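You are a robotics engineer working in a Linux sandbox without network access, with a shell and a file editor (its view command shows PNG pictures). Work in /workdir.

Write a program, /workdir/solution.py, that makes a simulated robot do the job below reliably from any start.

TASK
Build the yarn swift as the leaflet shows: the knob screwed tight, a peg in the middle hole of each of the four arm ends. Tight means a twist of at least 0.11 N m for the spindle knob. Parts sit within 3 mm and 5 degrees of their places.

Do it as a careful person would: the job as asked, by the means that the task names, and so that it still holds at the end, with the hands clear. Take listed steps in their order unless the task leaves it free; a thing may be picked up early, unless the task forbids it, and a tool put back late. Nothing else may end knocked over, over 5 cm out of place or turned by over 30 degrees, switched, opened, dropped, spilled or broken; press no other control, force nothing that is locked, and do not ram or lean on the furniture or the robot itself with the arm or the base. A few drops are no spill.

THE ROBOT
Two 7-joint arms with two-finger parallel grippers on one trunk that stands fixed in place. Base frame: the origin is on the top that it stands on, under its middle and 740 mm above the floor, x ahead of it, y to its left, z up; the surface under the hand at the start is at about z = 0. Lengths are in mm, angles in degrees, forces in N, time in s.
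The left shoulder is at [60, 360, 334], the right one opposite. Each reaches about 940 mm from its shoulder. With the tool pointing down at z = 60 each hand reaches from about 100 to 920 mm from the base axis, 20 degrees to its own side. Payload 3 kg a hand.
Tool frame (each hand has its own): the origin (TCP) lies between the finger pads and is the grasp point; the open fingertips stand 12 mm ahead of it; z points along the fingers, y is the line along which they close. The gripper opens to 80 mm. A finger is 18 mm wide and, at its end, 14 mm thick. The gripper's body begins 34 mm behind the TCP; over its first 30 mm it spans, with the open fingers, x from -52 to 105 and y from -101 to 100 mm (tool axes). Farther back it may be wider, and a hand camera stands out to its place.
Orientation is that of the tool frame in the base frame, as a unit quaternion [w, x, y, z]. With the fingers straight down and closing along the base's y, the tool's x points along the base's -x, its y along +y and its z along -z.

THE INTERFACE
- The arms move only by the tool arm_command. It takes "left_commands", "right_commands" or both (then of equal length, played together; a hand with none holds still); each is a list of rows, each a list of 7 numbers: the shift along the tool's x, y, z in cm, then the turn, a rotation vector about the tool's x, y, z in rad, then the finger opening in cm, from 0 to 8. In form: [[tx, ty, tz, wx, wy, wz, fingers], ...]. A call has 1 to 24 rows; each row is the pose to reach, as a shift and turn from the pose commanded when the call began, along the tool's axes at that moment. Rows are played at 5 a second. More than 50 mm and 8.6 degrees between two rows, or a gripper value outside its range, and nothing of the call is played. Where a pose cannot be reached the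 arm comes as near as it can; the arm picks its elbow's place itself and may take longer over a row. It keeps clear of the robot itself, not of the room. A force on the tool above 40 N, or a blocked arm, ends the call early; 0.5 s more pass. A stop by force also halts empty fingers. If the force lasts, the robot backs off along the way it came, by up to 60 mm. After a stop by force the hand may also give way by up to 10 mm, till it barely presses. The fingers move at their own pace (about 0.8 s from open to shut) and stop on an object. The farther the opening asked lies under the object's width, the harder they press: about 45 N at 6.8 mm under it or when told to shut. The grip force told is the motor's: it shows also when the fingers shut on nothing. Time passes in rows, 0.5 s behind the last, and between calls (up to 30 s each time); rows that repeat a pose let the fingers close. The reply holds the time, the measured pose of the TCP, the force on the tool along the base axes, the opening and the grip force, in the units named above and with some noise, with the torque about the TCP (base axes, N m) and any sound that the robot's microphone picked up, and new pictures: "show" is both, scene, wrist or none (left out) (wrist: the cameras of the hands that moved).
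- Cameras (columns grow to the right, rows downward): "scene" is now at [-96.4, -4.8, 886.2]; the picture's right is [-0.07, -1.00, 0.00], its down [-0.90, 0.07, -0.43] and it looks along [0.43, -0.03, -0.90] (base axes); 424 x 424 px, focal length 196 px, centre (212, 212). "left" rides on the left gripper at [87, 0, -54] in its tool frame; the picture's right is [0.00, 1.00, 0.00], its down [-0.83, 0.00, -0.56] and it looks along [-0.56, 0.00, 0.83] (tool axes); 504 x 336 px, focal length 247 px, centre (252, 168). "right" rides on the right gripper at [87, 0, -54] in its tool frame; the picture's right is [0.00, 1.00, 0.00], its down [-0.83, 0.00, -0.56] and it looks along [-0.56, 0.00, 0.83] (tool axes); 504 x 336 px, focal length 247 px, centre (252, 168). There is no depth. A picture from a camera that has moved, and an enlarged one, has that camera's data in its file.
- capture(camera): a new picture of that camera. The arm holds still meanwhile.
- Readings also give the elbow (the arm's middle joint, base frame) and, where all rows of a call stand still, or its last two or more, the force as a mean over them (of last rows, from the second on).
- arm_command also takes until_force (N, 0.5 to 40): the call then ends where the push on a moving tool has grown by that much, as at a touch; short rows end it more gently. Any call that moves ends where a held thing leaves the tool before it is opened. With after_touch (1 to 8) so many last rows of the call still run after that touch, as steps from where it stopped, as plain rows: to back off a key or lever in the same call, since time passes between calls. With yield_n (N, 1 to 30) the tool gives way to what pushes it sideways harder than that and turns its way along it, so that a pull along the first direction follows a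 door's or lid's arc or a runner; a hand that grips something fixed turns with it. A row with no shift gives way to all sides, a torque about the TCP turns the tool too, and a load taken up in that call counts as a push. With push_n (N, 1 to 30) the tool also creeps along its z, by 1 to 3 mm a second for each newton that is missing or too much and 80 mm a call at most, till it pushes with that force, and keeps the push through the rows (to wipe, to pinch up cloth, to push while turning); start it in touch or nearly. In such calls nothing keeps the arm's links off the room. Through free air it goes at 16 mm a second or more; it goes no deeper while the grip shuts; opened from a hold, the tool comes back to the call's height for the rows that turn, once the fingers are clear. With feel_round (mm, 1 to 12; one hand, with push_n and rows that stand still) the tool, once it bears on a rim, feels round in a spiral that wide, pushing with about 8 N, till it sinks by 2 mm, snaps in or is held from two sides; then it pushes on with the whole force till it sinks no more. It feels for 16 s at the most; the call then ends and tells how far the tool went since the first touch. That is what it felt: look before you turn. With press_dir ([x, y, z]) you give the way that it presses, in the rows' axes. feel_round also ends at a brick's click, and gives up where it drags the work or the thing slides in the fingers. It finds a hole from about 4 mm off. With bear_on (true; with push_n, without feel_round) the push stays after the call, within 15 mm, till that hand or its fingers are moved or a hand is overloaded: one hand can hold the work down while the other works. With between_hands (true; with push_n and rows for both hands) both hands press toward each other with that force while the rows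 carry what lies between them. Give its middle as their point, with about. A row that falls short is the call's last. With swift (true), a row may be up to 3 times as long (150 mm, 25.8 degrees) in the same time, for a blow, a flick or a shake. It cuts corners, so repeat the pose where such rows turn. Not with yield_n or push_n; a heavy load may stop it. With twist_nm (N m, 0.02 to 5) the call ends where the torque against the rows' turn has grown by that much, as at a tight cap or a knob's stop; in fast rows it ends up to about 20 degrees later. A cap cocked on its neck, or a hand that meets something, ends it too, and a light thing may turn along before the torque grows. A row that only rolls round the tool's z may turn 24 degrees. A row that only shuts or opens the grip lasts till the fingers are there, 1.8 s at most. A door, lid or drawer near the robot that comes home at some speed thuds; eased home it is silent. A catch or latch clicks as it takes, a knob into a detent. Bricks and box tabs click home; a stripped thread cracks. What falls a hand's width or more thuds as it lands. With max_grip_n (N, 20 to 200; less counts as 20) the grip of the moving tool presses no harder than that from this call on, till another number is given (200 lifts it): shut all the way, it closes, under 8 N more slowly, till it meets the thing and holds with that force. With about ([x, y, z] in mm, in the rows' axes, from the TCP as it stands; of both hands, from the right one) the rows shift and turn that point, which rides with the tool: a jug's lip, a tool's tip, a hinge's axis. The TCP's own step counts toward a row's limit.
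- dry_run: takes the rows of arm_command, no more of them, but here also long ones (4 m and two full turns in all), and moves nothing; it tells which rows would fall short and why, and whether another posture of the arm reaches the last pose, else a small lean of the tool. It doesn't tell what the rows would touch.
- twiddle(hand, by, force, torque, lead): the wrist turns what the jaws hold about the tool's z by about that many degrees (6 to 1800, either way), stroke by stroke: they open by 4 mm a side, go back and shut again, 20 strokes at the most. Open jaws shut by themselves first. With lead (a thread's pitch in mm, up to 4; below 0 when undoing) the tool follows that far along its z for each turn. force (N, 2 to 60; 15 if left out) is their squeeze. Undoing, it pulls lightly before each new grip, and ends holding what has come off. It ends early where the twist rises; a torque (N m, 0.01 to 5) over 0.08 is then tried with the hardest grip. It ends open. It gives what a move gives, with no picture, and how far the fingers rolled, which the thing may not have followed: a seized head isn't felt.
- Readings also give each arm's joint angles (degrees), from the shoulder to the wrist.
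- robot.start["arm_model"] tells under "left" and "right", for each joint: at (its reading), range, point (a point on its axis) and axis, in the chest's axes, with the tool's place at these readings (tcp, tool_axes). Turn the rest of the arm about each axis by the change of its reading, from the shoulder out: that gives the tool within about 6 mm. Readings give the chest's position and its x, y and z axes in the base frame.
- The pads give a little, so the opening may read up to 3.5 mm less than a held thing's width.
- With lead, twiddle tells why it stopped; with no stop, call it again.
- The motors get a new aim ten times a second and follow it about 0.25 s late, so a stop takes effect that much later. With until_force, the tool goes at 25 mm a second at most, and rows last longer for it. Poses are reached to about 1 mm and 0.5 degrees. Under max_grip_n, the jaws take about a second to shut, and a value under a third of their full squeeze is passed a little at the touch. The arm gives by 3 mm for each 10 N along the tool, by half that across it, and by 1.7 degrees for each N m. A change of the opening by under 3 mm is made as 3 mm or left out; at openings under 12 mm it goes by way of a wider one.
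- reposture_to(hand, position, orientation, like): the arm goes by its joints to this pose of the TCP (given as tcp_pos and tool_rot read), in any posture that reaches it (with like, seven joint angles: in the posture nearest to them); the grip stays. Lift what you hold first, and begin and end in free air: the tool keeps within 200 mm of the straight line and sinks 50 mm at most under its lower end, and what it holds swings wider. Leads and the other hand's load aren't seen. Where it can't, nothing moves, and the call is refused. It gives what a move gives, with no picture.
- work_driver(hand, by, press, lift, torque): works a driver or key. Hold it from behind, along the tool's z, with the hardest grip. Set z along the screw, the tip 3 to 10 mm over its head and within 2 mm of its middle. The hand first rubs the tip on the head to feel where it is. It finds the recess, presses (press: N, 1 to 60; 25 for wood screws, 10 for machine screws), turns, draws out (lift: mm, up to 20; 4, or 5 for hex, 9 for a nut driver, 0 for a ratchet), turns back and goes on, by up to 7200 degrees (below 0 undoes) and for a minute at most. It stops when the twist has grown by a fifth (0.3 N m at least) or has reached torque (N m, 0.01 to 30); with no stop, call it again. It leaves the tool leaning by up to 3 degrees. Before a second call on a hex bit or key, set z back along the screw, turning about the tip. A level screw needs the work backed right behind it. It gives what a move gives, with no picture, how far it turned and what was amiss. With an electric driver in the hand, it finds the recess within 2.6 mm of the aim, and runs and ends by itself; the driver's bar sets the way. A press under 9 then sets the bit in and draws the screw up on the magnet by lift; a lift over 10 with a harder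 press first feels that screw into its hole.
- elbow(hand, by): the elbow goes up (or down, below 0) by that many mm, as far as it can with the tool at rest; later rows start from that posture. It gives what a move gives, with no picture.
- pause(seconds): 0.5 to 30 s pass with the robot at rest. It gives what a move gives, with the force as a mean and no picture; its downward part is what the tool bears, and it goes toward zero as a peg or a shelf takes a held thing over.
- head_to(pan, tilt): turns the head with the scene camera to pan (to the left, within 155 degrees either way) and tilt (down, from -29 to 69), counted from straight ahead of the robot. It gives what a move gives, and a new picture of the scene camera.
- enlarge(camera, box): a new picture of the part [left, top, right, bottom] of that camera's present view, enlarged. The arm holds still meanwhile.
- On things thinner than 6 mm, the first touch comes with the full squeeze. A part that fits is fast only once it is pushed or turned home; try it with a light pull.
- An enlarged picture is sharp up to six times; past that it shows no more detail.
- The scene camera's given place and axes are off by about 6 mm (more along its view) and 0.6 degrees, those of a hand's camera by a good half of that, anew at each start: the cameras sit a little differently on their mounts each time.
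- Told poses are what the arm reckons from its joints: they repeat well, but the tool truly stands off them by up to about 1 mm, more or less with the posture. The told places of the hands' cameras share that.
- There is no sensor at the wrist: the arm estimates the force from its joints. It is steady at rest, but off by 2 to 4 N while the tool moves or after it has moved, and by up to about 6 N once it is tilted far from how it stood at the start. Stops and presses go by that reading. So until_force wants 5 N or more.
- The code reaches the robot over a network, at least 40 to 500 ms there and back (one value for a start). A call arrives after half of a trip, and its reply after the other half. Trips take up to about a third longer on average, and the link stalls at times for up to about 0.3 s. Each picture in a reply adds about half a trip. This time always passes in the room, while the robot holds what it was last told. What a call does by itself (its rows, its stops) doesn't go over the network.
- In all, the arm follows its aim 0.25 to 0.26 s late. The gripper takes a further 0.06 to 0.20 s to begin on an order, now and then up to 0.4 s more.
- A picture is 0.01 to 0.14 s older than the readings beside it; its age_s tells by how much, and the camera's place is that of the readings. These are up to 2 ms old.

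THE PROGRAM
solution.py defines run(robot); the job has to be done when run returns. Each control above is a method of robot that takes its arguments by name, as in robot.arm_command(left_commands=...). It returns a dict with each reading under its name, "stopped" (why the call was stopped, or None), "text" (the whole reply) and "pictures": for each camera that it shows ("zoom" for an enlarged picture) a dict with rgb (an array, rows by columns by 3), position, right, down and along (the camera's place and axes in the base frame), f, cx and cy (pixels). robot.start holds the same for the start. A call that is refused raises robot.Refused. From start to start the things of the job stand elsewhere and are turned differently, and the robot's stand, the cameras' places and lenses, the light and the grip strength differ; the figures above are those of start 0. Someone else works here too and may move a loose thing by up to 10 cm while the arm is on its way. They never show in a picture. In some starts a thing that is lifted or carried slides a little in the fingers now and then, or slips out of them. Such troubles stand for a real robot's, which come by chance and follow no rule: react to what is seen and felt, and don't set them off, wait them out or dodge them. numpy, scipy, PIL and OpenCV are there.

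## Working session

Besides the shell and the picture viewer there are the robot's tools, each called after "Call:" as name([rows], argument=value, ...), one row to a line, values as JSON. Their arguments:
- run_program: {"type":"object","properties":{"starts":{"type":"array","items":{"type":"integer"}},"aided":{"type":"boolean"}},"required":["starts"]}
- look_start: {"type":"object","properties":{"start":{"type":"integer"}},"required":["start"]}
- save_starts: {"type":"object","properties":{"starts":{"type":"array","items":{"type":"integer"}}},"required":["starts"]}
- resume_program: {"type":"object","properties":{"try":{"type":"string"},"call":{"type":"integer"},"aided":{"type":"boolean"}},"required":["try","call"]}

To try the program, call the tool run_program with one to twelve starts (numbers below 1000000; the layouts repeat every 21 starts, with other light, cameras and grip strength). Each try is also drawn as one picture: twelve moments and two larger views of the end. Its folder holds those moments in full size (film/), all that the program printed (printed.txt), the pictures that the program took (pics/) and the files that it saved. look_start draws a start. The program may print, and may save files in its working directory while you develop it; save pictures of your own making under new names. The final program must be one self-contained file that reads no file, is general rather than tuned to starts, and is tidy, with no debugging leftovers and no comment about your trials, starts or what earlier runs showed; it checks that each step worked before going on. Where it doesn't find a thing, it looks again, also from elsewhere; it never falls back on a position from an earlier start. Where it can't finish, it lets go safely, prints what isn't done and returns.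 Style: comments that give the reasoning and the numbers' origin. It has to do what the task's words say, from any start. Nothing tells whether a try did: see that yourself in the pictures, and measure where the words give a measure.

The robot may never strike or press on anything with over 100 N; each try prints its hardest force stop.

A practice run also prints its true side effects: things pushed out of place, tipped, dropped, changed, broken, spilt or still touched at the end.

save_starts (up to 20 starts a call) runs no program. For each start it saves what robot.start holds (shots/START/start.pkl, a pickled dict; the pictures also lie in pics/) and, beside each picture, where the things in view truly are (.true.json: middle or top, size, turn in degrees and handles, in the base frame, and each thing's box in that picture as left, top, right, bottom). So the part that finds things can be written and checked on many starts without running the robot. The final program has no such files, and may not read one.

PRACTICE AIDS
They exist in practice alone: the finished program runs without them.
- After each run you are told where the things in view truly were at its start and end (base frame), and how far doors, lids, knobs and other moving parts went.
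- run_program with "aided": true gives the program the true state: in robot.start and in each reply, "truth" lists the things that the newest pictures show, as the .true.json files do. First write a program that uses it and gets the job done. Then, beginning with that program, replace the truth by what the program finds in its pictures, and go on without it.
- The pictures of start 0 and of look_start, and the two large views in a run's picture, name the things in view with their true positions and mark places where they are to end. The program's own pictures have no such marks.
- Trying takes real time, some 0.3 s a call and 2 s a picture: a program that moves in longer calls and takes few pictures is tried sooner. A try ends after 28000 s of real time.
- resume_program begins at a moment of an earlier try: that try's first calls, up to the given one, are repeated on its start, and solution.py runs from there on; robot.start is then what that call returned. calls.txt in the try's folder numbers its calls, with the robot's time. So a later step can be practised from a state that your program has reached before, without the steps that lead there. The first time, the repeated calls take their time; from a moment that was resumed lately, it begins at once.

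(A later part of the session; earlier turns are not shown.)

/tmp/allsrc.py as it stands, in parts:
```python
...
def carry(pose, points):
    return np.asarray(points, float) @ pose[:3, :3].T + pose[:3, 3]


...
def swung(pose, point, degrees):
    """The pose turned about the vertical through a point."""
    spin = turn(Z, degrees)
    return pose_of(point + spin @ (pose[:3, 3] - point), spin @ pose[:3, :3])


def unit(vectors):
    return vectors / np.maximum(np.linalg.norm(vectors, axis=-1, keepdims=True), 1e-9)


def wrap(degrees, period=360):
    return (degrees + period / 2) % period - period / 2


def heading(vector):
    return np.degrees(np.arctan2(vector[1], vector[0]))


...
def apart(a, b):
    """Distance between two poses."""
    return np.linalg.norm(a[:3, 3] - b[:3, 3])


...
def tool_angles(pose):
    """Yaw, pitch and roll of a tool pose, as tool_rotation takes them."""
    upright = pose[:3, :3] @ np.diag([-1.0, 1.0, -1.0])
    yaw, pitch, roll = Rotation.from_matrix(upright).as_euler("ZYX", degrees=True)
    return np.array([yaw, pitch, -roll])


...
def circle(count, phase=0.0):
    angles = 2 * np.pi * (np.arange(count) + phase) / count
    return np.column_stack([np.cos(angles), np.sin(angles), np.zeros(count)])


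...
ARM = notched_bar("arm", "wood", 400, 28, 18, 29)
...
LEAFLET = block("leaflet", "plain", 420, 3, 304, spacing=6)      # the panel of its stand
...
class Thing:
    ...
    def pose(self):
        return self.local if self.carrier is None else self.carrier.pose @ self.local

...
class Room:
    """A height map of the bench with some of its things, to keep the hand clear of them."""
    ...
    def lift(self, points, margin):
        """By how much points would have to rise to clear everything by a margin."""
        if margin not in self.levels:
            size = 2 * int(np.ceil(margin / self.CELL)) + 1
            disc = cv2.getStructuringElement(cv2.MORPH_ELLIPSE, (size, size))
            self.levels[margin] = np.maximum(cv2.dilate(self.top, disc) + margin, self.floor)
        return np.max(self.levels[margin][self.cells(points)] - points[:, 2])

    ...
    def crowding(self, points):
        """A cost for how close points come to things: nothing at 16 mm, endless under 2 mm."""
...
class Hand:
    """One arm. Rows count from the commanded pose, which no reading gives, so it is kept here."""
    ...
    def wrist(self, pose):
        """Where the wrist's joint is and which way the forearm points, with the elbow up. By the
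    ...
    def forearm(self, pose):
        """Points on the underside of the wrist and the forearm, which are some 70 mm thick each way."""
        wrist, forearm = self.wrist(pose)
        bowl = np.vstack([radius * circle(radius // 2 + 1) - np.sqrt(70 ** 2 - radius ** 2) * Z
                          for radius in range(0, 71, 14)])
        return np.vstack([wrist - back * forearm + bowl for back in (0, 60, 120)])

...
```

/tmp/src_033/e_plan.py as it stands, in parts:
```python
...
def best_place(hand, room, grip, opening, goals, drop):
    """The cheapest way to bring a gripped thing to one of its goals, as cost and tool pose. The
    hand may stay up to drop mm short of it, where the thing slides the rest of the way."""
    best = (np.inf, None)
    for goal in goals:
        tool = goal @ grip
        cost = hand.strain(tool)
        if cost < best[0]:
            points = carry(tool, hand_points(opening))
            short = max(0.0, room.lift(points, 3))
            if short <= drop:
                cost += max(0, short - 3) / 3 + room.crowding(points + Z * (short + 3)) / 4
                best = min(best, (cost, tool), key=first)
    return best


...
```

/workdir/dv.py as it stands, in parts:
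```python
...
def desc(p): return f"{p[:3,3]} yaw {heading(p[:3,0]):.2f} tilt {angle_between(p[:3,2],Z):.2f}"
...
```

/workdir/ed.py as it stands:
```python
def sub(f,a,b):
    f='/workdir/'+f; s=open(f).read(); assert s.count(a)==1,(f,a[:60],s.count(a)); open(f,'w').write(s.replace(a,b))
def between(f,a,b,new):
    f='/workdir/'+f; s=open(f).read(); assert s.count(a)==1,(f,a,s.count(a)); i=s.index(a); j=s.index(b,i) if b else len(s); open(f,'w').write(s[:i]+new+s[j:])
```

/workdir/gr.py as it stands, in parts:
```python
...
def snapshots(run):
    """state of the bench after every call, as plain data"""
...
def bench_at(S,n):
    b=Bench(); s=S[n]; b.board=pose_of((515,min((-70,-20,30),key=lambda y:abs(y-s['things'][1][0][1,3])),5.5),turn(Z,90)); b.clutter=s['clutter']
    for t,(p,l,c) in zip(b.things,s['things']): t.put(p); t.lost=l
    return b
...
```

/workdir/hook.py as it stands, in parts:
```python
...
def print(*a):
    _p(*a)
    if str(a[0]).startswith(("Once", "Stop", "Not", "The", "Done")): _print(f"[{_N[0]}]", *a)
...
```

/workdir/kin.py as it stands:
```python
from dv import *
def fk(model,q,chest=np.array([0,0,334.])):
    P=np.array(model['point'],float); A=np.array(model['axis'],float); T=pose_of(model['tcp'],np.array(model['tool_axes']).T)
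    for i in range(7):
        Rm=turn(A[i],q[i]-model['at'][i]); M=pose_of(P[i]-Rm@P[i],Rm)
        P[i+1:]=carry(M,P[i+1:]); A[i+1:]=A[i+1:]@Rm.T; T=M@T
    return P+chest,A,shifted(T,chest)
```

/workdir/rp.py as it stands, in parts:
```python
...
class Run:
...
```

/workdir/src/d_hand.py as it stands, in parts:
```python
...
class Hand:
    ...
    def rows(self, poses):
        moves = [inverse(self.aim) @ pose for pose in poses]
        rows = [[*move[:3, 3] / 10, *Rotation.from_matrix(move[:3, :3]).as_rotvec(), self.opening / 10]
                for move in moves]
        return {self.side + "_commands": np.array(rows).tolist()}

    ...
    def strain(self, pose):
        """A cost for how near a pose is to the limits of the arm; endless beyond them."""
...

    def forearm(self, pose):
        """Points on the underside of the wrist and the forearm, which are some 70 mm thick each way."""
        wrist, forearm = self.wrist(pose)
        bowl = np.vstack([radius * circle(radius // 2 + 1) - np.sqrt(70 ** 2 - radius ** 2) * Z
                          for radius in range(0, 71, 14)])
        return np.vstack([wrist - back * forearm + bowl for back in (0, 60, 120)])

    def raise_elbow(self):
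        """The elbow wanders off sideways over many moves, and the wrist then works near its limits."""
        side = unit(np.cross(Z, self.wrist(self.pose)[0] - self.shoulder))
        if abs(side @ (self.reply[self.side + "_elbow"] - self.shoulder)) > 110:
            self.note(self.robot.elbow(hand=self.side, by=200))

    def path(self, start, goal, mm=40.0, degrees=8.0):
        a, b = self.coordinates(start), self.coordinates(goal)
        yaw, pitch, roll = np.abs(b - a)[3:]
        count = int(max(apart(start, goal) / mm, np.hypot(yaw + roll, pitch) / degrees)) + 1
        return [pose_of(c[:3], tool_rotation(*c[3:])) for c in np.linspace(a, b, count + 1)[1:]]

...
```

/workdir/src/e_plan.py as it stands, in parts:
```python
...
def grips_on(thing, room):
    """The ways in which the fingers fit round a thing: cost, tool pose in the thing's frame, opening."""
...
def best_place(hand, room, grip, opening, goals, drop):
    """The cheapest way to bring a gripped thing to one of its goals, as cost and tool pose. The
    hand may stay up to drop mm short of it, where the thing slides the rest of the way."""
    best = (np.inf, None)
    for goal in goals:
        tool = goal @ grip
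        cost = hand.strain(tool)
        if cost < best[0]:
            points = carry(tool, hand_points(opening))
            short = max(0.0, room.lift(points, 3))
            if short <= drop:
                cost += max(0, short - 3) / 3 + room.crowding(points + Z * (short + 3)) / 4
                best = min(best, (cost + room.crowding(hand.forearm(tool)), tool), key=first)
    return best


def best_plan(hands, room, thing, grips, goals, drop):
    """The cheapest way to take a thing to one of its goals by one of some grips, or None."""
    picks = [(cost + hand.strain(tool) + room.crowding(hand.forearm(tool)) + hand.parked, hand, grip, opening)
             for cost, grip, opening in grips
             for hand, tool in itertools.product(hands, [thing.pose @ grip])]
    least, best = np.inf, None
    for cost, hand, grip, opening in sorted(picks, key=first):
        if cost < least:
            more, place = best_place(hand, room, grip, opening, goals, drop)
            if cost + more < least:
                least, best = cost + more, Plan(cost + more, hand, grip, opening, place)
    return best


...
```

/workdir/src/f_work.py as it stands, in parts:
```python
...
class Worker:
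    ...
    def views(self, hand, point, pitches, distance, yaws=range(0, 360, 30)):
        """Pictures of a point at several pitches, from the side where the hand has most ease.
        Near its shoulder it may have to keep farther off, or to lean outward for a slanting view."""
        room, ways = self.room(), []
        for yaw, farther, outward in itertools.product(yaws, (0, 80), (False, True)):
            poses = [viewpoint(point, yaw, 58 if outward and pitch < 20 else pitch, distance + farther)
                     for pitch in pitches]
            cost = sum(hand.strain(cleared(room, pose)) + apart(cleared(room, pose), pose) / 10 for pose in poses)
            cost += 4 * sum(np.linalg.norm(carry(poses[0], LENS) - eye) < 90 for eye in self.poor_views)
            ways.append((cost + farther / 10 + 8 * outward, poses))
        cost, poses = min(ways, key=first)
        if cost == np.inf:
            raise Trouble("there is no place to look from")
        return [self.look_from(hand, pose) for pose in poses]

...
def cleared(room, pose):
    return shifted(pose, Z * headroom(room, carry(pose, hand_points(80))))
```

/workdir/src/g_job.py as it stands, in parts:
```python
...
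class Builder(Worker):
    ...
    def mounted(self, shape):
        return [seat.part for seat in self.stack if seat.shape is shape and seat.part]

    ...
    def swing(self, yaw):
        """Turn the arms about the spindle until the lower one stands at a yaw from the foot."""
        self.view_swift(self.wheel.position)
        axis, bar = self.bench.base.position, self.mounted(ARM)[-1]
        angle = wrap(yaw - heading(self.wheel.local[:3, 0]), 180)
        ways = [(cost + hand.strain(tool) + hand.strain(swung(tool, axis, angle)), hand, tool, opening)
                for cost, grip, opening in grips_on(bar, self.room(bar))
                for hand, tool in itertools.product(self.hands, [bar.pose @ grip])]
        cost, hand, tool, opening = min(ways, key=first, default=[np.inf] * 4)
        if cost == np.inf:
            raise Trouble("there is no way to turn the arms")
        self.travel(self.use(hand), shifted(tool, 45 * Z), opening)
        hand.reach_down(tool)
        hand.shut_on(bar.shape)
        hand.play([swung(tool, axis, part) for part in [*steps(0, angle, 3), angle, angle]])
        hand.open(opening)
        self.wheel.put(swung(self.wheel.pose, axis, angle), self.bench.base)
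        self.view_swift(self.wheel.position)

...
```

```bash
cd /workdir && cat > t57.py <<'P'
from st import *
from kin import fk
for run,n,(r2,n2) in (('037_start64',428,('037_start85',441)),('032_start0',802,('032_start0',802)),('033_start4',823,('035_start4',57)),('033_start4',823,('035_start4',123))):
    S=snapshots(run); b=bench_at(S,n); L=Run(r2).log; st=Run(run).log[0][2]
    class Rb: start=st
    h=Hand(Rb(),'right'); P,A,T=fk(st['arm_model']['right'],L[n2][2]['right_joint angles'])
    leaf=b.things[0]; print(run,desc(leaf.pose),leaf.lost,'top corners',carry(leaf.pose,[[-210,0,152],[210,0,152]]).round())
    pts=carry(leaf.pose,LEAFLET.skin[:,:3])
    print('  true wrist',P[4].round(),'fore',-A[4],'j6',A[5],'model',h.wrist(T),'dist true',[round(np.linalg.norm(pts-(P[4]+k*A[4]),axis=1).min()) for k in (0,40,80,120,160)],'crowding',Room(b,[leaf]).crowding(h.forearm(T)))
    i=np.linalg.norm(pts-P[4],axis=1).argmin(); F=np.array([A[4],A[5],np.cross(A[4],A[5])]); print('  nearest in (back, j6, x)',F@(pts[i]-P[4]))
P
python3 t57.py
```

```text
037_start64 [219.76 -67.44 131.1 ] yaw -92.82 tilt 29.66 False top corners [[ 155.  147.  262.]
 [ 134. -273.  264.]]
  true wrist [322. 135. 228.] fore [-0.1  -0.57  0.81] j6 [-0.99 -0.05 -0.16] model (array([299.91, 136.51, 224.36]), array([ 0.23,  0.48, -0.85])) dist true [127, 115, 109, 109, 116] crowding 0.0
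  nearest in (back, j6, x) [ 41.84 118.12 -19.58]
032_start0 [228.52 -36.06 128.61] yaw -100.70 tilt 29.35 False top corners [[ 194.  183.  263.]
 [ 116. -230.  259.]]
  true wrist [293. 142. 322.] fore [-0.6  -0.45  0.66] j6 [-0.8   0.36 -0.48] model (array([320.45, 134.99, 335.01]), array([ 0.32,  0.61, -0.73])) dist true [119, 124, 131, 140, 153] crowding 0.0
  nearest in (back, j6, x) [-15.87 116.06 -21.74]
033_start4 [196.59   0.06 133.53] yaw -87.35 tilt 29.81 False top corners [[ 112.  205.  268.]
 [ 131. -215.  263.]]
  true wrist [216. 165. 325.] fore [-0.68 -0.48  0.55] j6 [-0.6  -0.06 -0.79] model (array([239.59, 172.33, 348.32]), array([ 0.23,  0.67, -0.71])) dist true [116, 129, 143, 156, 171] crowding 0.0
  nearest in (back, j6, x) [-38.85 106.47  26.12]
033_start4 [196.59   0.06 133.53] yaw -87.35 tilt 29.81 False top corners [[ 112.  205.  268.]
 [ 131. -215.  263.]]
  true wrist [207. 179. 329.] fore [-0.64 -0.53  0.56] j6 [-0.56 -0.19 -0.81] model (array([224.53, 186.88, 349.14]), array([ 0.21,  0.69, -0.69])) dist true [111, 123, 135, 149, 165] crowding 0.0
  nearest in (back, j6, x) [-26.96 102.05  35.3 ]
```

View /workdir/runs/037_start85/film.png

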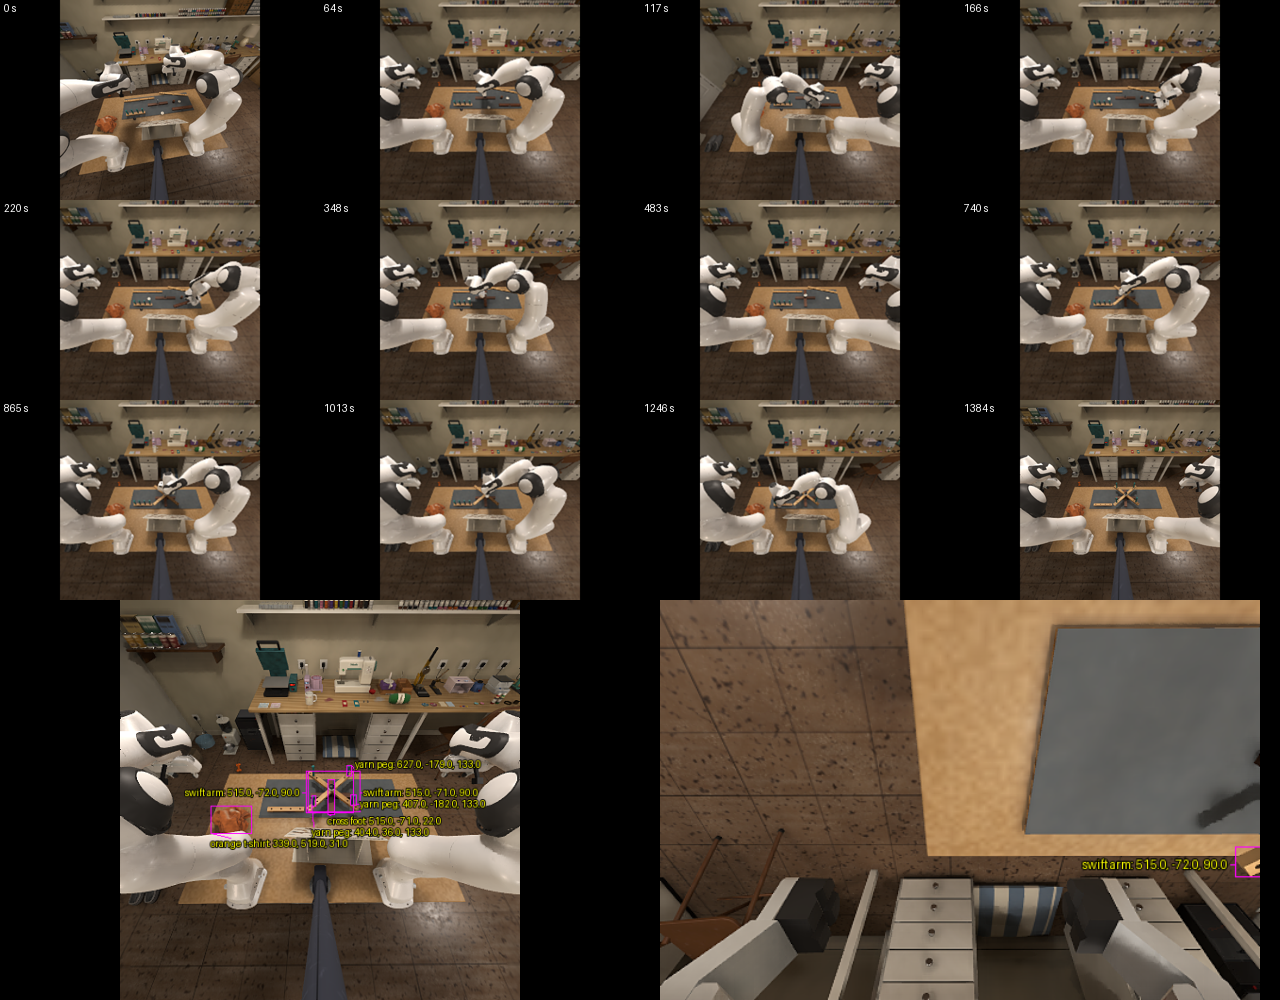

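```bash
cd /workdir && python3 - <<'P'
from ed import *
between('src/d_hand.py','    def forearm(self','    def raise_elbow','''    def forearm(self, pose):
        """Points on the underside of the wrist and the forearm. They are some 70 mm thick each way,
        but the housing that bears the wrist's hinge stands out by twice that on one side."""
        wrist, forearm = self.wrist(pose)
        hinge = unit(np.cross(forearm, pose[:3, 2]))
        bowl = np.vstack([radius * circle(radius // 2 + 1) - np.sqrt(70 ** 2 - radius ** 2) * Z
                          for radius in range(0, 71, 14)])
        return np.vstack([wrist - back * forearm + out * hinge + bowl for back in (0, 60, 120) for out in (0, 70)])

    def effort(self, pose, room):
        """The strain at a pose, and a cost for a forearm that comes near things. With the elbow's
        wandering, it may be 30 mm from where it is expected."""
        cost = self.strain(pose)
        if cost < np.inf and room.lift(points := self.forearm(pose), 30) > 0:
            cost += 5 + room.crowding(points)
        return cost

''')
sub('src/e_plan.py','cost = hand.strain(tool)','cost = hand.effort(tool, room)')
sub('src/e_plan.py','(cost + room.crowding(hand.forearm(tool)), tool)','(cost, tool)')
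sub('src/e_plan.py','''    picks = [(cost + hand.strain(tool) + room.crowding(hand.forearm(tool)) + hand.parked, hand, grip, opening)
             for cost, grip, opening in grips
             for hand, tool in itertools.product(hands, [thing.pose @ grip])]
''','''    picks = [(cost + hand.effort(thing.pose @ grip, room) + hand.parked, hand, grip, opening)
             for (cost, grip, opening), hand in itertools.product(grips, hands)]
''')
sub('src/f_work.py','''            cost = sum(hand.strain(cleared(room, pose)) + apart(cleared(room, pose), pose) / 10 for pose in poses)
''','''            cost = sum(hand.effort(safe := cleared(room, pose), room) + apart(safe, pose) / 10 for pose in poses)
''')
sub('src/g_job.py','''        axis, bar = self.bench.base.position, self.mounted(ARM)[-1]
        angle = wrap(yaw - heading(self.wheel.local[:3, 0]), 180)
        ways = [(cost + hand.strain(tool) + hand.strain(swung(tool, axis, angle)), hand, tool, opening)
                for cost, grip, opening in grips_on(bar, self.room(bar))
''','''        axis, bar = self.bench.base.position, self.mounted(ARM)[-1]
        angle, room = wrap(yaw - heading(self.wheel.local[:3, 0]), 180), self.room(bar)
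        ways = [(cost + hand.effort(tool, room) + hand.strain(swung(tool, axis, angle)), hand, tool, opening)
                for cost, grip, opening in grips_on(bar, room)
''')
P
(python3 gr.py 037_start63 037_start65 037_start66 037_start67 037_start85 & python3 gr.py 037_start68 037_start71 037_start72 037_start84; wait) 2>&1 | tail -3
cat > t58.py <<'P'
"""every pose that a hand has reached in a run: true clearance of the forearm to the leaflet, and what the model says"""
from st import *
from kin import fk
for run in sys.argv[1:]:
    S=snapshots(run); L=Run(run).log; st=L[0][2]
    class Rb: start=st
    H={s:Hand(Rb(),s) for s in('left','right')}; b=bench_at(S,300); leaf=b.things[0]; room=Room(b,[leaf]); pts=carry(leaf.pose,LEAFLET.skin[::2,:3]); rows=[]
    for n,(name,k,r) in enumerate(L):
        for s,h in H.items():
            if name=='arm_command' and s+'_commands' in k:
                P,A,T=fk(st['arm_model'][s],r[s+'_joint angles'])
                d=min(np.linalg.norm(pts-(P[4]+back*A[4]+o*A[5]),axis=1).min() for back in (0,60,120) for o in (0,70))-70
                if d<40: rows.append((round(d),n,s[0],T[:3,3].round(),round(h.effort(T,room)-h.strain(T),1)))
    keep=[]
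    for r in sorted(rows,key=first):
        if all(abs(r[1]-k[1])>6 for k in keep): keep.append(r)
    print(run,leaf.lost,*[f'{d} [{n}{s}] {p} c{c}' for d,n,s,p,c in keep[:4]],sep=' | ')
P
python3 t58.py $(ls runs | grep 037)
```

```text
037_start63 | False
037_start64 | False | -18 [428r] [346. 223.  17.] cinf
037_start65 | False
037_start66 | False | 1 [202r] [348. 134.  22.] c6.0
037_start67 | False | -45 [187r] [324. 156.  15.] cinf | -25 [180r] [325. 156.  60.] cinf
037_start68 | False | 8 [195r] [ 305. -127.  116.] c5.0
037_start69 | False
037_start70 | False | 31 [184r] [373.  67.  26.] c0.0
037_start71 | False
037_start72 | False
037_start84 | False | -18 [61r] [406. -55.  27.] c6.0 | 35 [68r] [406. -56. 158.] c0.0
037_start85 | False | -38 [441r] [350. 223.  23.] cinf | -15 [434r] [353. 222.  67.] cinf
```

```bash
cd /workdir && cat > t59.py <<'P'
from st import *
from kin import fk
for run,n in (('037_start64',428),('037_start85',441),('037_start67',187),('037_start84',61),('037_start66',202),('037_start68',195)):
    S=snapshots(run); L=Run(run).log; st=L[0][2]; leaf=bench_at(S,n).things[0]
    P,A,T=fk(st['arm_model']['right'],L[n][2]['right_joint angles']); F=np.array([A[4],A[5],np.cross(A[4],A[5])])
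    q=(carry(leaf.pose,LEAFLET.skin[:,:3])-P[4])@F.T
    print(run,n,desc(leaf.pose),[(b,round(np.linalg.norm(q-[b,70,0],axis=1).min())) for b in (0,60,120,180)],tool_angles(T).round())
P
python3 t59.py; grep -h "plan" runs/037_start67/trace.txt | sed -n 3p
```

```text
037_start64 428 [219.76 -67.44 131.1 ] yaw -92.82 tilt 29.66 [(0, 65), (60, 52), (120, 71), (180, 107)] [-7. -9.  1.]
037_start85 441 [220.78 -31.81 133.38] yaw -92.78 tilt 29.73 [(0, 61), (60, 41), (120, 32), (180, 59)] [-9. -9. -1.]
037_start67 187 [198.04   3.64 132.36] yaw -86.76 tilt 29.68 [(0, 67), (60, 46), (120, 25), (180, 4)] [166.  16.   0.]
037_start84 61 [231.5  -34.88 126.27] yaw -99.68 tilt 29.77 [(0, 97), (60, 74), (120, 52), (180, 29)] [135.  32.  -0.]
037_start66 202 [206.55   4.73 128.51] yaw -88.40 tilt 29.61 [(0, 117), (60, 94), (120, 71), (180, 48)] [28.  4. 12.]
037_start68 195 [184.11 -30.94 130.18] yaw -91.96 tilt 30.21 [(0, 107), (60, 93), (120, 78), (180, 64)] [60.  0. -0.]
[177]   plan right cost 7.4 open 50 pick [324.4 155.8  15.2 165.3  16.    0. ] place [515.4 -18.8  88.2  15.4  16.    0. ]
```

```bash
cd /workdir && ls && grep -n "forearm\|def effort\|inward" src/*.py
```

```text
build.sh
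cal.pkl
dv.py
ed.py
exp_snag.py
gr.py
hook.py
kin.py
lib0.py
lib1.py
lib2.py
mkres.py
mont.py
mosaic.py
pics
rp.py
rs.py
runs
shots
solution.py
src
st.py
start0
t1.py
t10.py
t11.py
t12.py
t13.py
t14.py
t15.py
t16.py
t17.py
t18.py
t19.py
t2.py
t20.py
t21.py
t22.py
t23.py
t24.py
t25.py
t26.py
t27.py
t28.py
t29.py
t3.py
t30.py
t31.py
t32.py
t33.py
t34.py
t35.py
t36.py
t37.py
t38.py
t39.py
t4.py
t40.py
t41.py
t42.py
t43.py
t44.py
t45.py
t46.py
t47.py
t48.py
t49.py
t5.py
t50.py
t51.py
t52.py
t53.py
t54.py
t55.py
t56.py
t57.py
t58.py
t59.py
t6.py
t7.py
t8.py
t9.py
t_gather.py
t_slip.py
tr.sh
src/d_hand.py:63:        """Where the wrist's joint is and which way the forearm points, with the elbow up. By the
src/d_hand.py:65:        the forearm are 326 and 393 mm long, and the forearm's axis is 12 degrees off its line."""
src/d_hand.py:67:        forearm = unit(behind - self.shoulder - 320 * Z)
src/d_hand.py:69:            wrist = behind - 88 * unit(forearm - axis * (forearm @ axis))
src/d_hand.py:73:            forearm = turn(unit(np.cross(Z, reach)), bend + 12) @ unit(reach)
src/d_hand.py:74:        return wrist, forearm
src/d_hand.py:87:        wrist, forearm = self.wrist(pose)
src/d_hand.py:88:        hinge = np.cross(forearm, pose[:3, 2])
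src/d_hand.py:90:        bend = angle_between(forearm, pose[:3, 2])
src/d_hand.py:93:        inward = -self.outward * heading(wrist - self.shoulder)      # far across, the elbow nears the mast
src/d_hand.py:94:        if twist > 150 or roll > 130 or bend < 10 or stretch > 712 or inward > 65 or self.is_cramped(wrist):
src/d_hand.py:99:    def forearm(self, pose):
src/d_hand.py:100:        """Points on the underside of the wrist and the forearm. They are some 70 mm thick each way,
src/d_hand.py:102:        wrist, forearm = self.wrist(pose)
src/d_hand.py:103:        hinge = unit(np.cross(forearm, pose[:3, 2]))
src/d_hand.py:106:        return np.vstack([wrist - back * forearm + out * hinge + bowl for back in (0, 60, 120) for out in (0, 70)])
src/d_hand.py:108:    def effort(self, pose, room):
src/d_hand.py:109:        """The strain at a pose, and a cost for a forearm that comes near things. With the elbow's
src/d_hand.py:112:        if cost < np.inf and room.lift(points := self.forearm(pose), 30) > 0:
src/f_work.py:28:        lifts = [headroom(room, np.vstack([carry(pose, points), hand.forearm(pose)])) for pose in way]
```

```bash
cd /workdir && cat src/d_hand.py
```

```text
# ---------------------------------------------------------------------------------------------
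# The hands
# ---------------------------------------------------------------------------------------------

class Hand:
    """One arm. Rows count from the commanded pose, which no reading gives, so it is kept here."""

    def __init__(self, robot, side):
        self.robot, self.side = robot, side
        self.outward = 1 if side == "left" else -1
        self.shoulder = np.add(robot.start["chest position"], robot.start["arm_model"][side]["point"][0])
        self.correction = np.eye(4)          # of the camera's told place
        self.out_of_reach = []               # poses at which the latest dry runs fell short
        self.parked, self.tangled, self.held = False, False, None
        self.note(robot.start)
        self.aim, self.opening = self.pose, 80

    def note(self, reply):
        w, x, y, z = reply[self.side + "_tool_rot"]
        self.pose = pose_of(reply[self.side + "_tcp_pos"], Rotation.from_quat([x, y, z, w]).as_matrix())
        self.force = np.array(reply[self.side + "_contact_force"])
        self.torque = np.array(reply[self.side + "_torque"])
        self.width = reply[self.side + "_grip_width"]
        self.reply = reply

    def rows(self, poses):
        moves = [inverse(self.aim) @ pose for pose in poses]
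        rows = [[*move[:3, 3] / 10, *Rotation.from_matrix(move[:3, :3]).as_rotvec(), self.opening / 10]
                for move in moves]
        return {self.side + "_commands": np.array(rows).tolist()}

    def play(self, poses, **options):
        """Run through poses. False if a touch that the options ask for ends it early."""
        self.parked = False
        for start in range(0, len(poses), 20):      # 20 rows turn by less than half a turn
            some = poses[start:start + 20]
            self.note(self.robot.arm_command(**self.rows(some), **options))
            stopped = self.reply["stopped"]
            self.aim = self.pose if stopped else some[-1]
            if self.held is not None and self.width < 0.6 * GRIPS[self.held.shape].width:
                thing, self.held = self.held, None
                thing.forget()
                raise Trouble(f"the {thing.shape.name} slipped out of the fingers")
            if stopped and not options.keys() & {"until_force", "twist_nm"}:
                raise Trouble(f"the {self.side} arm was stopped: {stopped}")
            if stopped:
                return False
        return True

    def easiest_yaw(self, position):
        """The yaw at which the last joint is in the middle of its range of -209 to 119 degrees."""
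        return heading(position - self.shoulder) - 45 * self.outward

    def coordinates(self, pose):
        """Position, yaw, pitch and roll, with the yaw counted the way the wrist has to turn."""
        yaw, pitch, roll = tool_angles(pose)
        easiest = self.easiest_yaw(pose[:3, 3])
        return np.array([*pose[:3, 3], easiest + wrap(yaw - easiest), pitch, roll])

    def wrist(self, pose):
        """Where the wrist's joint is and which way the forearm points, with the elbow up. By the
        arm model, that joint is 207 mm behind the TCP and 88 mm off its axis, the upper arm and
        the forearm are 326 and 393 mm long, and the forearm's axis is 12 degrees off its line."""
        axis, behind = pose[:3, 2], carry(pose, -207 * Z)
        forearm = unit(behind - self.shoulder - 320 * Z)
        for _ in range(3):
            wrist = behind - 88 * unit(forearm - axis * (forearm @ axis))
            reach = wrist - self.shoulder
            length = np.linalg.norm(reach)
            bend = np.degrees(np.arccos(np.clip((length ** 2 + 393 ** 2 - 326 ** 2) / (786 * length), -1, 1)))
            forearm = turn(unit(np.cross(Z, reach)), bend + 12) @ unit(reach)
        return wrist, forearm

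    def is_cramped(self, wrist):
        """The elbow folds no further than to bring the wrist within 213 mm of the shoulder. A wrist
        that is lower than the shoulder has to be able to rise past it."""
        reach = wrist - self.shoulder
        return np.linalg.norm([*reach[:2], max(reach[2], 0)]) < 222

    def strain(self, pose):
        """A cost for how near a pose is to the limits of the arm; endless beyond them."""
        if angle_between(pose[:3, 2], -Z) > 81 or any(
                apart(pose, other) < 40 and turned_by(pose, other) < 25 for other in self.out_of_reach):
            return np.inf
        wrist, forearm = self.wrist(pose)
        hinge = np.cross(forearm, pose[:3, 2])
        roll = angle_between(hinge, np.cross(Z, wrist - self.shoulder))      # joints 5, 6 and 7
        bend = angle_between(forearm, pose[:3, 2])
        twist = abs(wrap(heading(hinge @ pose[:3, :3]) - 90 + 45 * self.outward))
        stretch = np.linalg.norm(wrist - self.shoulder)
        inward = -self.outward * heading(wrist - self.shoulder)      # far across, the elbow nears the mast
        if twist > 150 or roll > 130 or bend < 10 or stretch > 712 or inward > 65 or self.is_cramped(wrist):
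            return np.inf
        return (3 * (twist / 125) ** 4 + (roll / 50) ** 2 + 3 * (max(0, 60 - bend) / 35) ** 4
                + 3 * ((stretch - 460) / 220) ** 4)

    def forearm(self, pose):
        """Points on the underside of the wrist and the forearm. They are some 70 mm thick each way,
        but the housing that bears the wrist's hinge stands out by twice that on one side."""
        wrist, forearm = self.wrist(pose)
        hinge = unit(np.cross(forearm, pose[:3, 2]))
        bowl = np.vstack([radius * circle(radius // 2 + 1) - np.sqrt(70 ** 2 - radius ** 2) * Z
                          for radius in range(0, 71, 14)])
        return np.vstack([wrist - back * forearm + out * hinge + bowl for back in (0, 60, 120) for out in (0, 70)])

    def effort(self, pose, room):
        """The strain at a pose, and a cost for a forearm that comes near things. With the elbow's
        wandering, it may be 30 mm from where it is expected."""
        cost = self.strain(pose)
        if cost < np.inf and room.lift(points := self.forearm(pose), 30) > 0:
            cost += 5 + room.crowding(points)
        return cost

    def raise_elbow(self):
        """The elbow wanders off sideways over many moves, and the wrist then works near its limits."""
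        side = unit(np.cross(Z, self.wrist(self.pose)[0] - self.shoulder))
        if abs(side @ (self.reply[self.side + "_elbow"] - self.shoulder)) > 110:
            self.note(self.robot.elbow(hand=self.side, by=200))

    def path(self, start, goal, mm=40.0, degrees=8.0):
        a, b = self.coordinates(start), self.coordinates(goal)
        yaw, pitch, roll = np.abs(b - a)[3:]
        count = int(max(apart(start, goal) / mm, np.hypot(yaw + roll, pitch) / degrees)) + 1
        return [pose_of(c[:3], tool_rotation(*c[3:])) for c in np.linspace(a, b, count + 1)[1:]]

    def move(self, goal, mm=40.0, degrees=8.0, **options):
        return self.play(self.path(self.aim, goal, mm, degrees), **options)

    def roll(self, angle, rows, **options):
        turns = np.linspace(0, angle, rows + 1)[1:]
        return self.play([self.aim @ pose_of(rotation=turn(Z, part)) for part in turns], **options)

    def glide(self, goal, mm=40.0, degrees=8.0):
        """A move through free air, after which a plain miss shows that the aim was not as kept."""
        self.move(goal, mm, degrees)
        self.tangled = apart(self.aim, self.pose) > 15 or turned_by(self.aim, self.pose) > 10
        if apart(self.aim, self.pose) > 1.2 or turned_by(self.aim, self.pose) > 0.4:
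            self.aim = self.pose
        if self.tangled:
            raise Trouble(f"the {self.side} arm has run into its limits")

    def untangle(self):
        """Rise into free air and go by the joints back to a posture like the first one."""
        self.tangled = False
        self.move(pose_of([*self.aim[:2, 3], 400], self.aim[:3, :3]))
        self.note(self.robot.reposture_to(hand=self.side, position=[500, 300 * self.outward, 400],
                                          orientation=[0, 0, 1, 0],
                                          like=list(self.robot.start[self.side + "_joint angles"])))
        self.aim = self.pose

    def settle(self, goal, mm=20.0):
        """Go to a pose in free air as exactly as the joints' friction allows."""
        self.glide(goal, mm)
        for _ in range(4):
            miss = goal[:3, 3] - self.pose[:3, 3]
            if np.linalg.norm(miss * [1, 1, 0.4]) < 0.45:
                return
            self.aim = shifted(self.aim, 0.7 * (self.pose[:3, 3] - self.aim[:3, 3]))
            self.glide(goal)
        if apart(goal, self.pose) > 2:
            raise Trouble(f"the {self.side} hand does not get to its place")

    def reaches(self, *poses):
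        """Whether the arm can come down on some poses, one after the other."""
        way = [self.aim]
        for pose in poses:
            way += [raised(pose, 260), pose]
            rows = [row for start, goal in itertools.pairwise(way) for row in self.path(start, goal, 1000, 90)]
            if "every row is in reach" not in self.robot.dry_run(**self.rows(rows[:24]))["text"]:
                self.out_of_reach.append(pose)
                return False
            way.append(raised(pose, 260))
        return True

    def open(self, opening):
        self.opening, self.held = opening, None
        self.play([self.aim] * 2)

    def reach_down(self, tool):
        """Bring the open fingers down the last 40 mm, gently enough to stop at a touch."""
        self.settle(shifted(tool, 40 * Z))
        if not self.move(tool, until_force=8) and self.pose[2, 3] > tool[2, 3] + 2.5:
            raise Trouble("the fingers met something on their way down")

    def shut_on(self, shape):
        self.opening = 0
        self.play([self.aim] * 2)
        # The pads give, so the opening may read 3.5 mm under the width.
        if not -4.5 < self.width - GRIPS[shape].width < 2:
            raise Trouble(f"the fingers did not shut on the {shape.name}")

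    def look(self):
        self.play([self.aim], show="wrist")
        return Picture(self.reply["pictures"][self.side], self.correction, self.pose, self.width)

    def zoom(self, picture, point, radius):
        """An enlargement of the picture just taken, round a point."""
        corners = point + radius * grid((-1.5, 1.5), (-1, 1), [0]) @ picture.camera[:3, :3].T
        reply = self.robot.enlarge(camera=self.side, box=picture.box_around(corners))
        return Picture(reply["pictures"]["zoom"], self.correction, self.pose, self.width)

    def points(self):
        """Points on the hand and on what it holds, in the tool frame."""
        if self.held is None:
            return hand_points(self.opening)
        load = carry(self.held.local, self.held.shape.skin[:, :3])
        return np.vstack([hand_points(round(self.width)), load])


def viewpoint(point, yaw, pitch, distance):
    """The tool pose at which the hand camera looks at a point from a distance."""
    rotation = tool_rotation(yaw, pitch)
    return pose_of(point - rotation @ (LENS + distance * turn(Y, -CAMERA_LEAN) @ Z), rotation)
```

```bash
cd /workdir && cat src/e_plan.py && cat t58.py && cat t59.py && cat st.py
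```

```text
# ---------------------------------------------------------------------------------------------
# Choosing grips
# ---------------------------------------------------------------------------------------------

# How a thing is gripped: its width between the pads, the heights over its middle between which
# they may touch it, the angle between yaws that suit it, the best pitch, and the distances of the
# grip from its hole (the best first). Leaning the hand by about 34 degrees takes the palm out of
# the spindle's way and puts the camera straight over the hole.
Grip = collections.namedtuple("Grip", "width band yaw_step pitch offsets")
GRIPS = {
    FOOT: Grip(34, (-4.0, 11), 180, 36, (35, 55, 80)),
    ARM: Grip(28, (-6.0, 9), 180, 34, (32, 55, 80)),
    SPACER: Grip(32, (5.0, 20), 15, 34, (0,)),
    WASHER: Grip(38, (-2.8, 4), 15, 32, (0, 4, -4)),
    KNOB: Grip(33, (-6.0, 7.5), 36, 16, (0, 4, -4)),
    PEG: Grip(15, (14.5, 34), 15, 0, (0,)),
}
Plan = collections.namedtuple("Plan", "cost hand grip opening place")


def grips_on(thing, room):
    """The ways in which the fingers fit round a thing: cost, tool pose in the thing's frame, opening."""
    grip = GRIPS[thing.shape]
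    pitches = [pitch for pitch in grip.pitch + span(128, 8) if abs(pitch) <= 90]
    ways = itertools.product((UPRIGHT, FLIPPED), range(0, 360, grip.yaw_step), pitches, grip.offsets)
    for up, yaw, pitch, offset in ways:
        # The pad's lowest corner is 12 mm ahead of the TCP and 9 mm beside it.
        height = grip.band[0] + 12 * np.cos(np.radians(pitch)) + 9 * abs(np.sin(np.radians(pitch)))
        frame = thing.pose @ pose_of(rotation=up @ turn(Z, yaw))
        tool = frame @ pose_of((offset, 0, height), tool_rotation(0, pitch))
        if angle_between(tool[:3, 2], -Z) > 53:
            continue
        # A thing that lies on its side or leans has to be taken higher up.
        least = max(0.0, -room.over_floor(carry(tool, hand_points(grip.width + 12))))
        line = np.outer(np.arange(*grip.band, 0.5), Z) + X * offset * (thing.shape in (FOOT, ARM))
        for spare, higher in ((12, least), (6, least), (6, least + 8)):
            held = shifted(tool, higher * Z)
            # The pads have to cover 4 mm of the line along which they meet the thing.
            x, _, z = carry(inverse(held) @ frame, line).T
            if higher > 10 or np.sum((np.abs(x) < 9) & (z < 12)) < 8:
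                break
            cost = room.crowding(carry(held, hand_points(grip.width + spare)))
            if cost < np.inf:
                cost += 4 * (spare < 12) + abs(pitch - grip.pitch) / 11 + 3 * (pitch < 0) + higher / 2
                cost += 4 * (offset != grip.offsets[0]) + 4 * (offset > 60)
                yield cost, inverse(thing.pose) @ held, grip.width + spare
                break


def alike(shape, pose):
    """All poses, for a round thing every 30 degrees, in which a thing sits as it does in this one."""
    flips = (UPRIGHT, FLIPPED) if shape in (SPACER, WASHER) else (UPRIGHT,)
    yaws = range(0, 360, 180 if shape in (FOOT, ARM) else 30)
    return [pose @ pose_of(rotation=turn(Z, yaw) @ flip) for yaw in yaws for flip in flips]


def best_place(hand, room, grip, opening, goals, drop):
    """The cheapest way to bring a gripped thing to one of its goals, as cost and tool pose. The
    hand may stay up to drop mm short of it, where the thing slides the rest of the way."""
    best = (np.inf, None)
    for goal in goals:
        tool = goal @ grip
        cost = hand.effort(tool, room)
        if cost < best[0]:
            points = carry(tool, hand_points(opening))
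            short = max(0.0, room.lift(points, 3))
            if short <= drop:
                cost += max(0, short - 3) / 3 + room.crowding(points + Z * (short + 3)) / 4
                best = min(best, (cost, tool), key=first)
    return best


def best_plan(hands, room, thing, grips, goals, drop):
    """The cheapest way to take a thing to one of its goals by one of some grips, or None."""
    picks = [(cost + hand.effort(thing.pose @ grip, room) + hand.parked, hand, grip, opening)
             for (cost, grip, opening), hand in itertools.product(grips, hands)]
    least, best = np.inf, None
    for cost, hand, grip, opening in sorted(picks, key=first):
        if cost < least:
            more, place = best_place(hand, room, grip, opening, goals, drop)
            if cost + more < least:
                least, best = cost + more, Plan(cost + more, hand, grip, opening, place)
    return best


def free_spots(bench, thing, rest, planned):
    """Poses on the board in which a thing lies well clear of the others and of what is planned,
    the best first."""
    rotation, height, period = rest
    room = Room(bench, bench.besides(thing) + planned)
    gaps, spots = room.gaps(), bench.places(10)
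    spots = spots[bench.on_board(spots, 22)] + Z * height
    found = []
    for yaw in heading(bench.board[:3, 0]) + np.arange(0, max(period, 1), 90):
        turned = turn(Z, yaw) @ rotation
        points = spots[:, None] + thing.shape.skin[::len(thing.shape.skin) // 80, :3] @ turned.T
        gap = gaps[room.cells(points)].min(axis=1)
        borne = bench.on_board(points.reshape(-1, 3)).reshape(len(spots), -1).mean(axis=1)
        scores = np.minimum(gap, 60) + 60 * borne - 0.03 * np.linalg.norm(spots - thing.position, axis=1)
        scores[(gap < 12) | (borne < 0.75)] = -np.inf
        for _ in range(3):
            best = scores.argmax()
            found.append((scores[best], pose_of(spots[best], turned)))
            scores[np.linalg.norm(spots - spots[best], axis=1) < 80] = -np.inf
    return [pose for score, pose in sorted(found, key=first, reverse=True) if score > -np.inf]
"""every pose that a hand has reached in a run: true clearance of the forearm to the leaflet, and what the model says"""
from st import *
from kin import fk
for run in sys.argv[1:]:
    S=snapshots(run); L=Run(run).log; st=L[0][2]
    class Rb: start=st
    H={s:Hand(Rb(),s) for s in('left','right')}; b=bench_at(S,300); leaf=b.things[0]; room=Room(b,[leaf]); pts=carry(leaf.pose,LEAFLET.skin[::2,:3]); rows=[]
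    for n,(name,k,r) in enumerate(L):
        for s,h in H.items():
            if name=='arm_command' and s+'_commands' in k:
                P,A,T=fk(st['arm_model'][s],r[s+'_joint angles'])
                d=min(np.linalg.norm(pts-(P[4]+back*A[4]+o*A[5]),axis=1).min() for back in (0,60,120) for o in (0,70))-70
                if d<40: rows.append((round(d),n,s[0],T[:3,3].round(),round(h.effort(T,room)-h.strain(T),1)))
    keep=[]
    for r in sorted(rows,key=first):
        if all(abs(r[1]-k[1])>6 for k in keep): keep.append(r)
    print(run,leaf.lost,*[f'{d} [{n}{s}] {p} c{c}' for d,n,s,p,c in keep[:4]],sep=' | ')
from st import *
from kin import fk
for run,n in (('037_start64',428),('037_start85',441),('037_start67',187),('037_start84',61),('037_start66',202),('037_start68',195)):
    S=snapshots(run); L=Run(run).log; st=L[0][2]; leaf=bench_at(S,n).things[0]
    P,A,T=fk(st['arm_model']['right'],L[n][2]['right_joint angles']); F=np.array([A[4],A[5],np.cross(A[4],A[5])])
    q=(carry(leaf.pose,LEAFLET.skin[:,:3])-P[4])@F.T
    print(run,n,desc(leaf.pose),[(b,round(np.linalg.norm(q-[b,70,0],axis=1).min())) for b in (0,60,120,180)],tool_angles(T).round())
"""plain-data state of a Builder after a call of a run, and a Builder of the present source made from it"""
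from gr import *
STATE='''
def _dump(b):
    seats=b.stack+b.holes; T=b.bench.things
    def ref(c): return None if c is None else ('t',T.index(c)) if c in T else ('s',seats.index(c)) if c in seats else ('h',b.hands.index(c))
    return dict(things=[(t.local,t.lost,ref(t.carrier),t.source) for t in T],seats=[(s.local,ref(s.given)) for s in seats],
        bench={k:getattr(b.bench,k) for k in('board','clutter')},
        hands=[({k:getattr(h,k) for k in('correction','parked','aim','opening','shoulder')},ref(h.held)) for h in b.hands],
        own={k:getattr(b,k) for k in('head_correction','swift_height','home','screwed','tight')})
def _restore(b,d):
    seats=b.stack+b.holes; T=b.bench.things
    def obj(r): return None if r is None else {'t':T,'s':seats,'h':b.hands}[r[0]][r[1]]
    for t,(l,lost,c,src) in zip(T,d['things']): t.local,t.lost,t.carrier,t.source=l,lost,obj(c),src
    for s,(l,g) in zip(seats,d['seats']): s.local,s.given=l,obj(g)
    vars(b.bench).update(d['bench']); vars(b).update(d['own'])
    for h,(v,held) in zip(b.hands,d['hands']): vars(h).update(v); h.held=obj(held)
'''
exec(STATE)
def state(run,n):
    f=f'/workdir/runs/{run}/state{n}.pkl'
    if not os.path.exists(f):
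        R,ns,b=replay(run,n); pickle.dump(_dump(b),open(f,'wb'))
    return pickle.load(open(f,'rb'))
def builder(run,n):
    R=Run(run)
    class Rb: start=R.log[0][2]; Refused=RuntimeError
    b=Builder(Rb()); _restore(b,state(run,n)); return b
if __name__=='__main__':
    state(sys.argv[1],int(sys.argv[2]))
```

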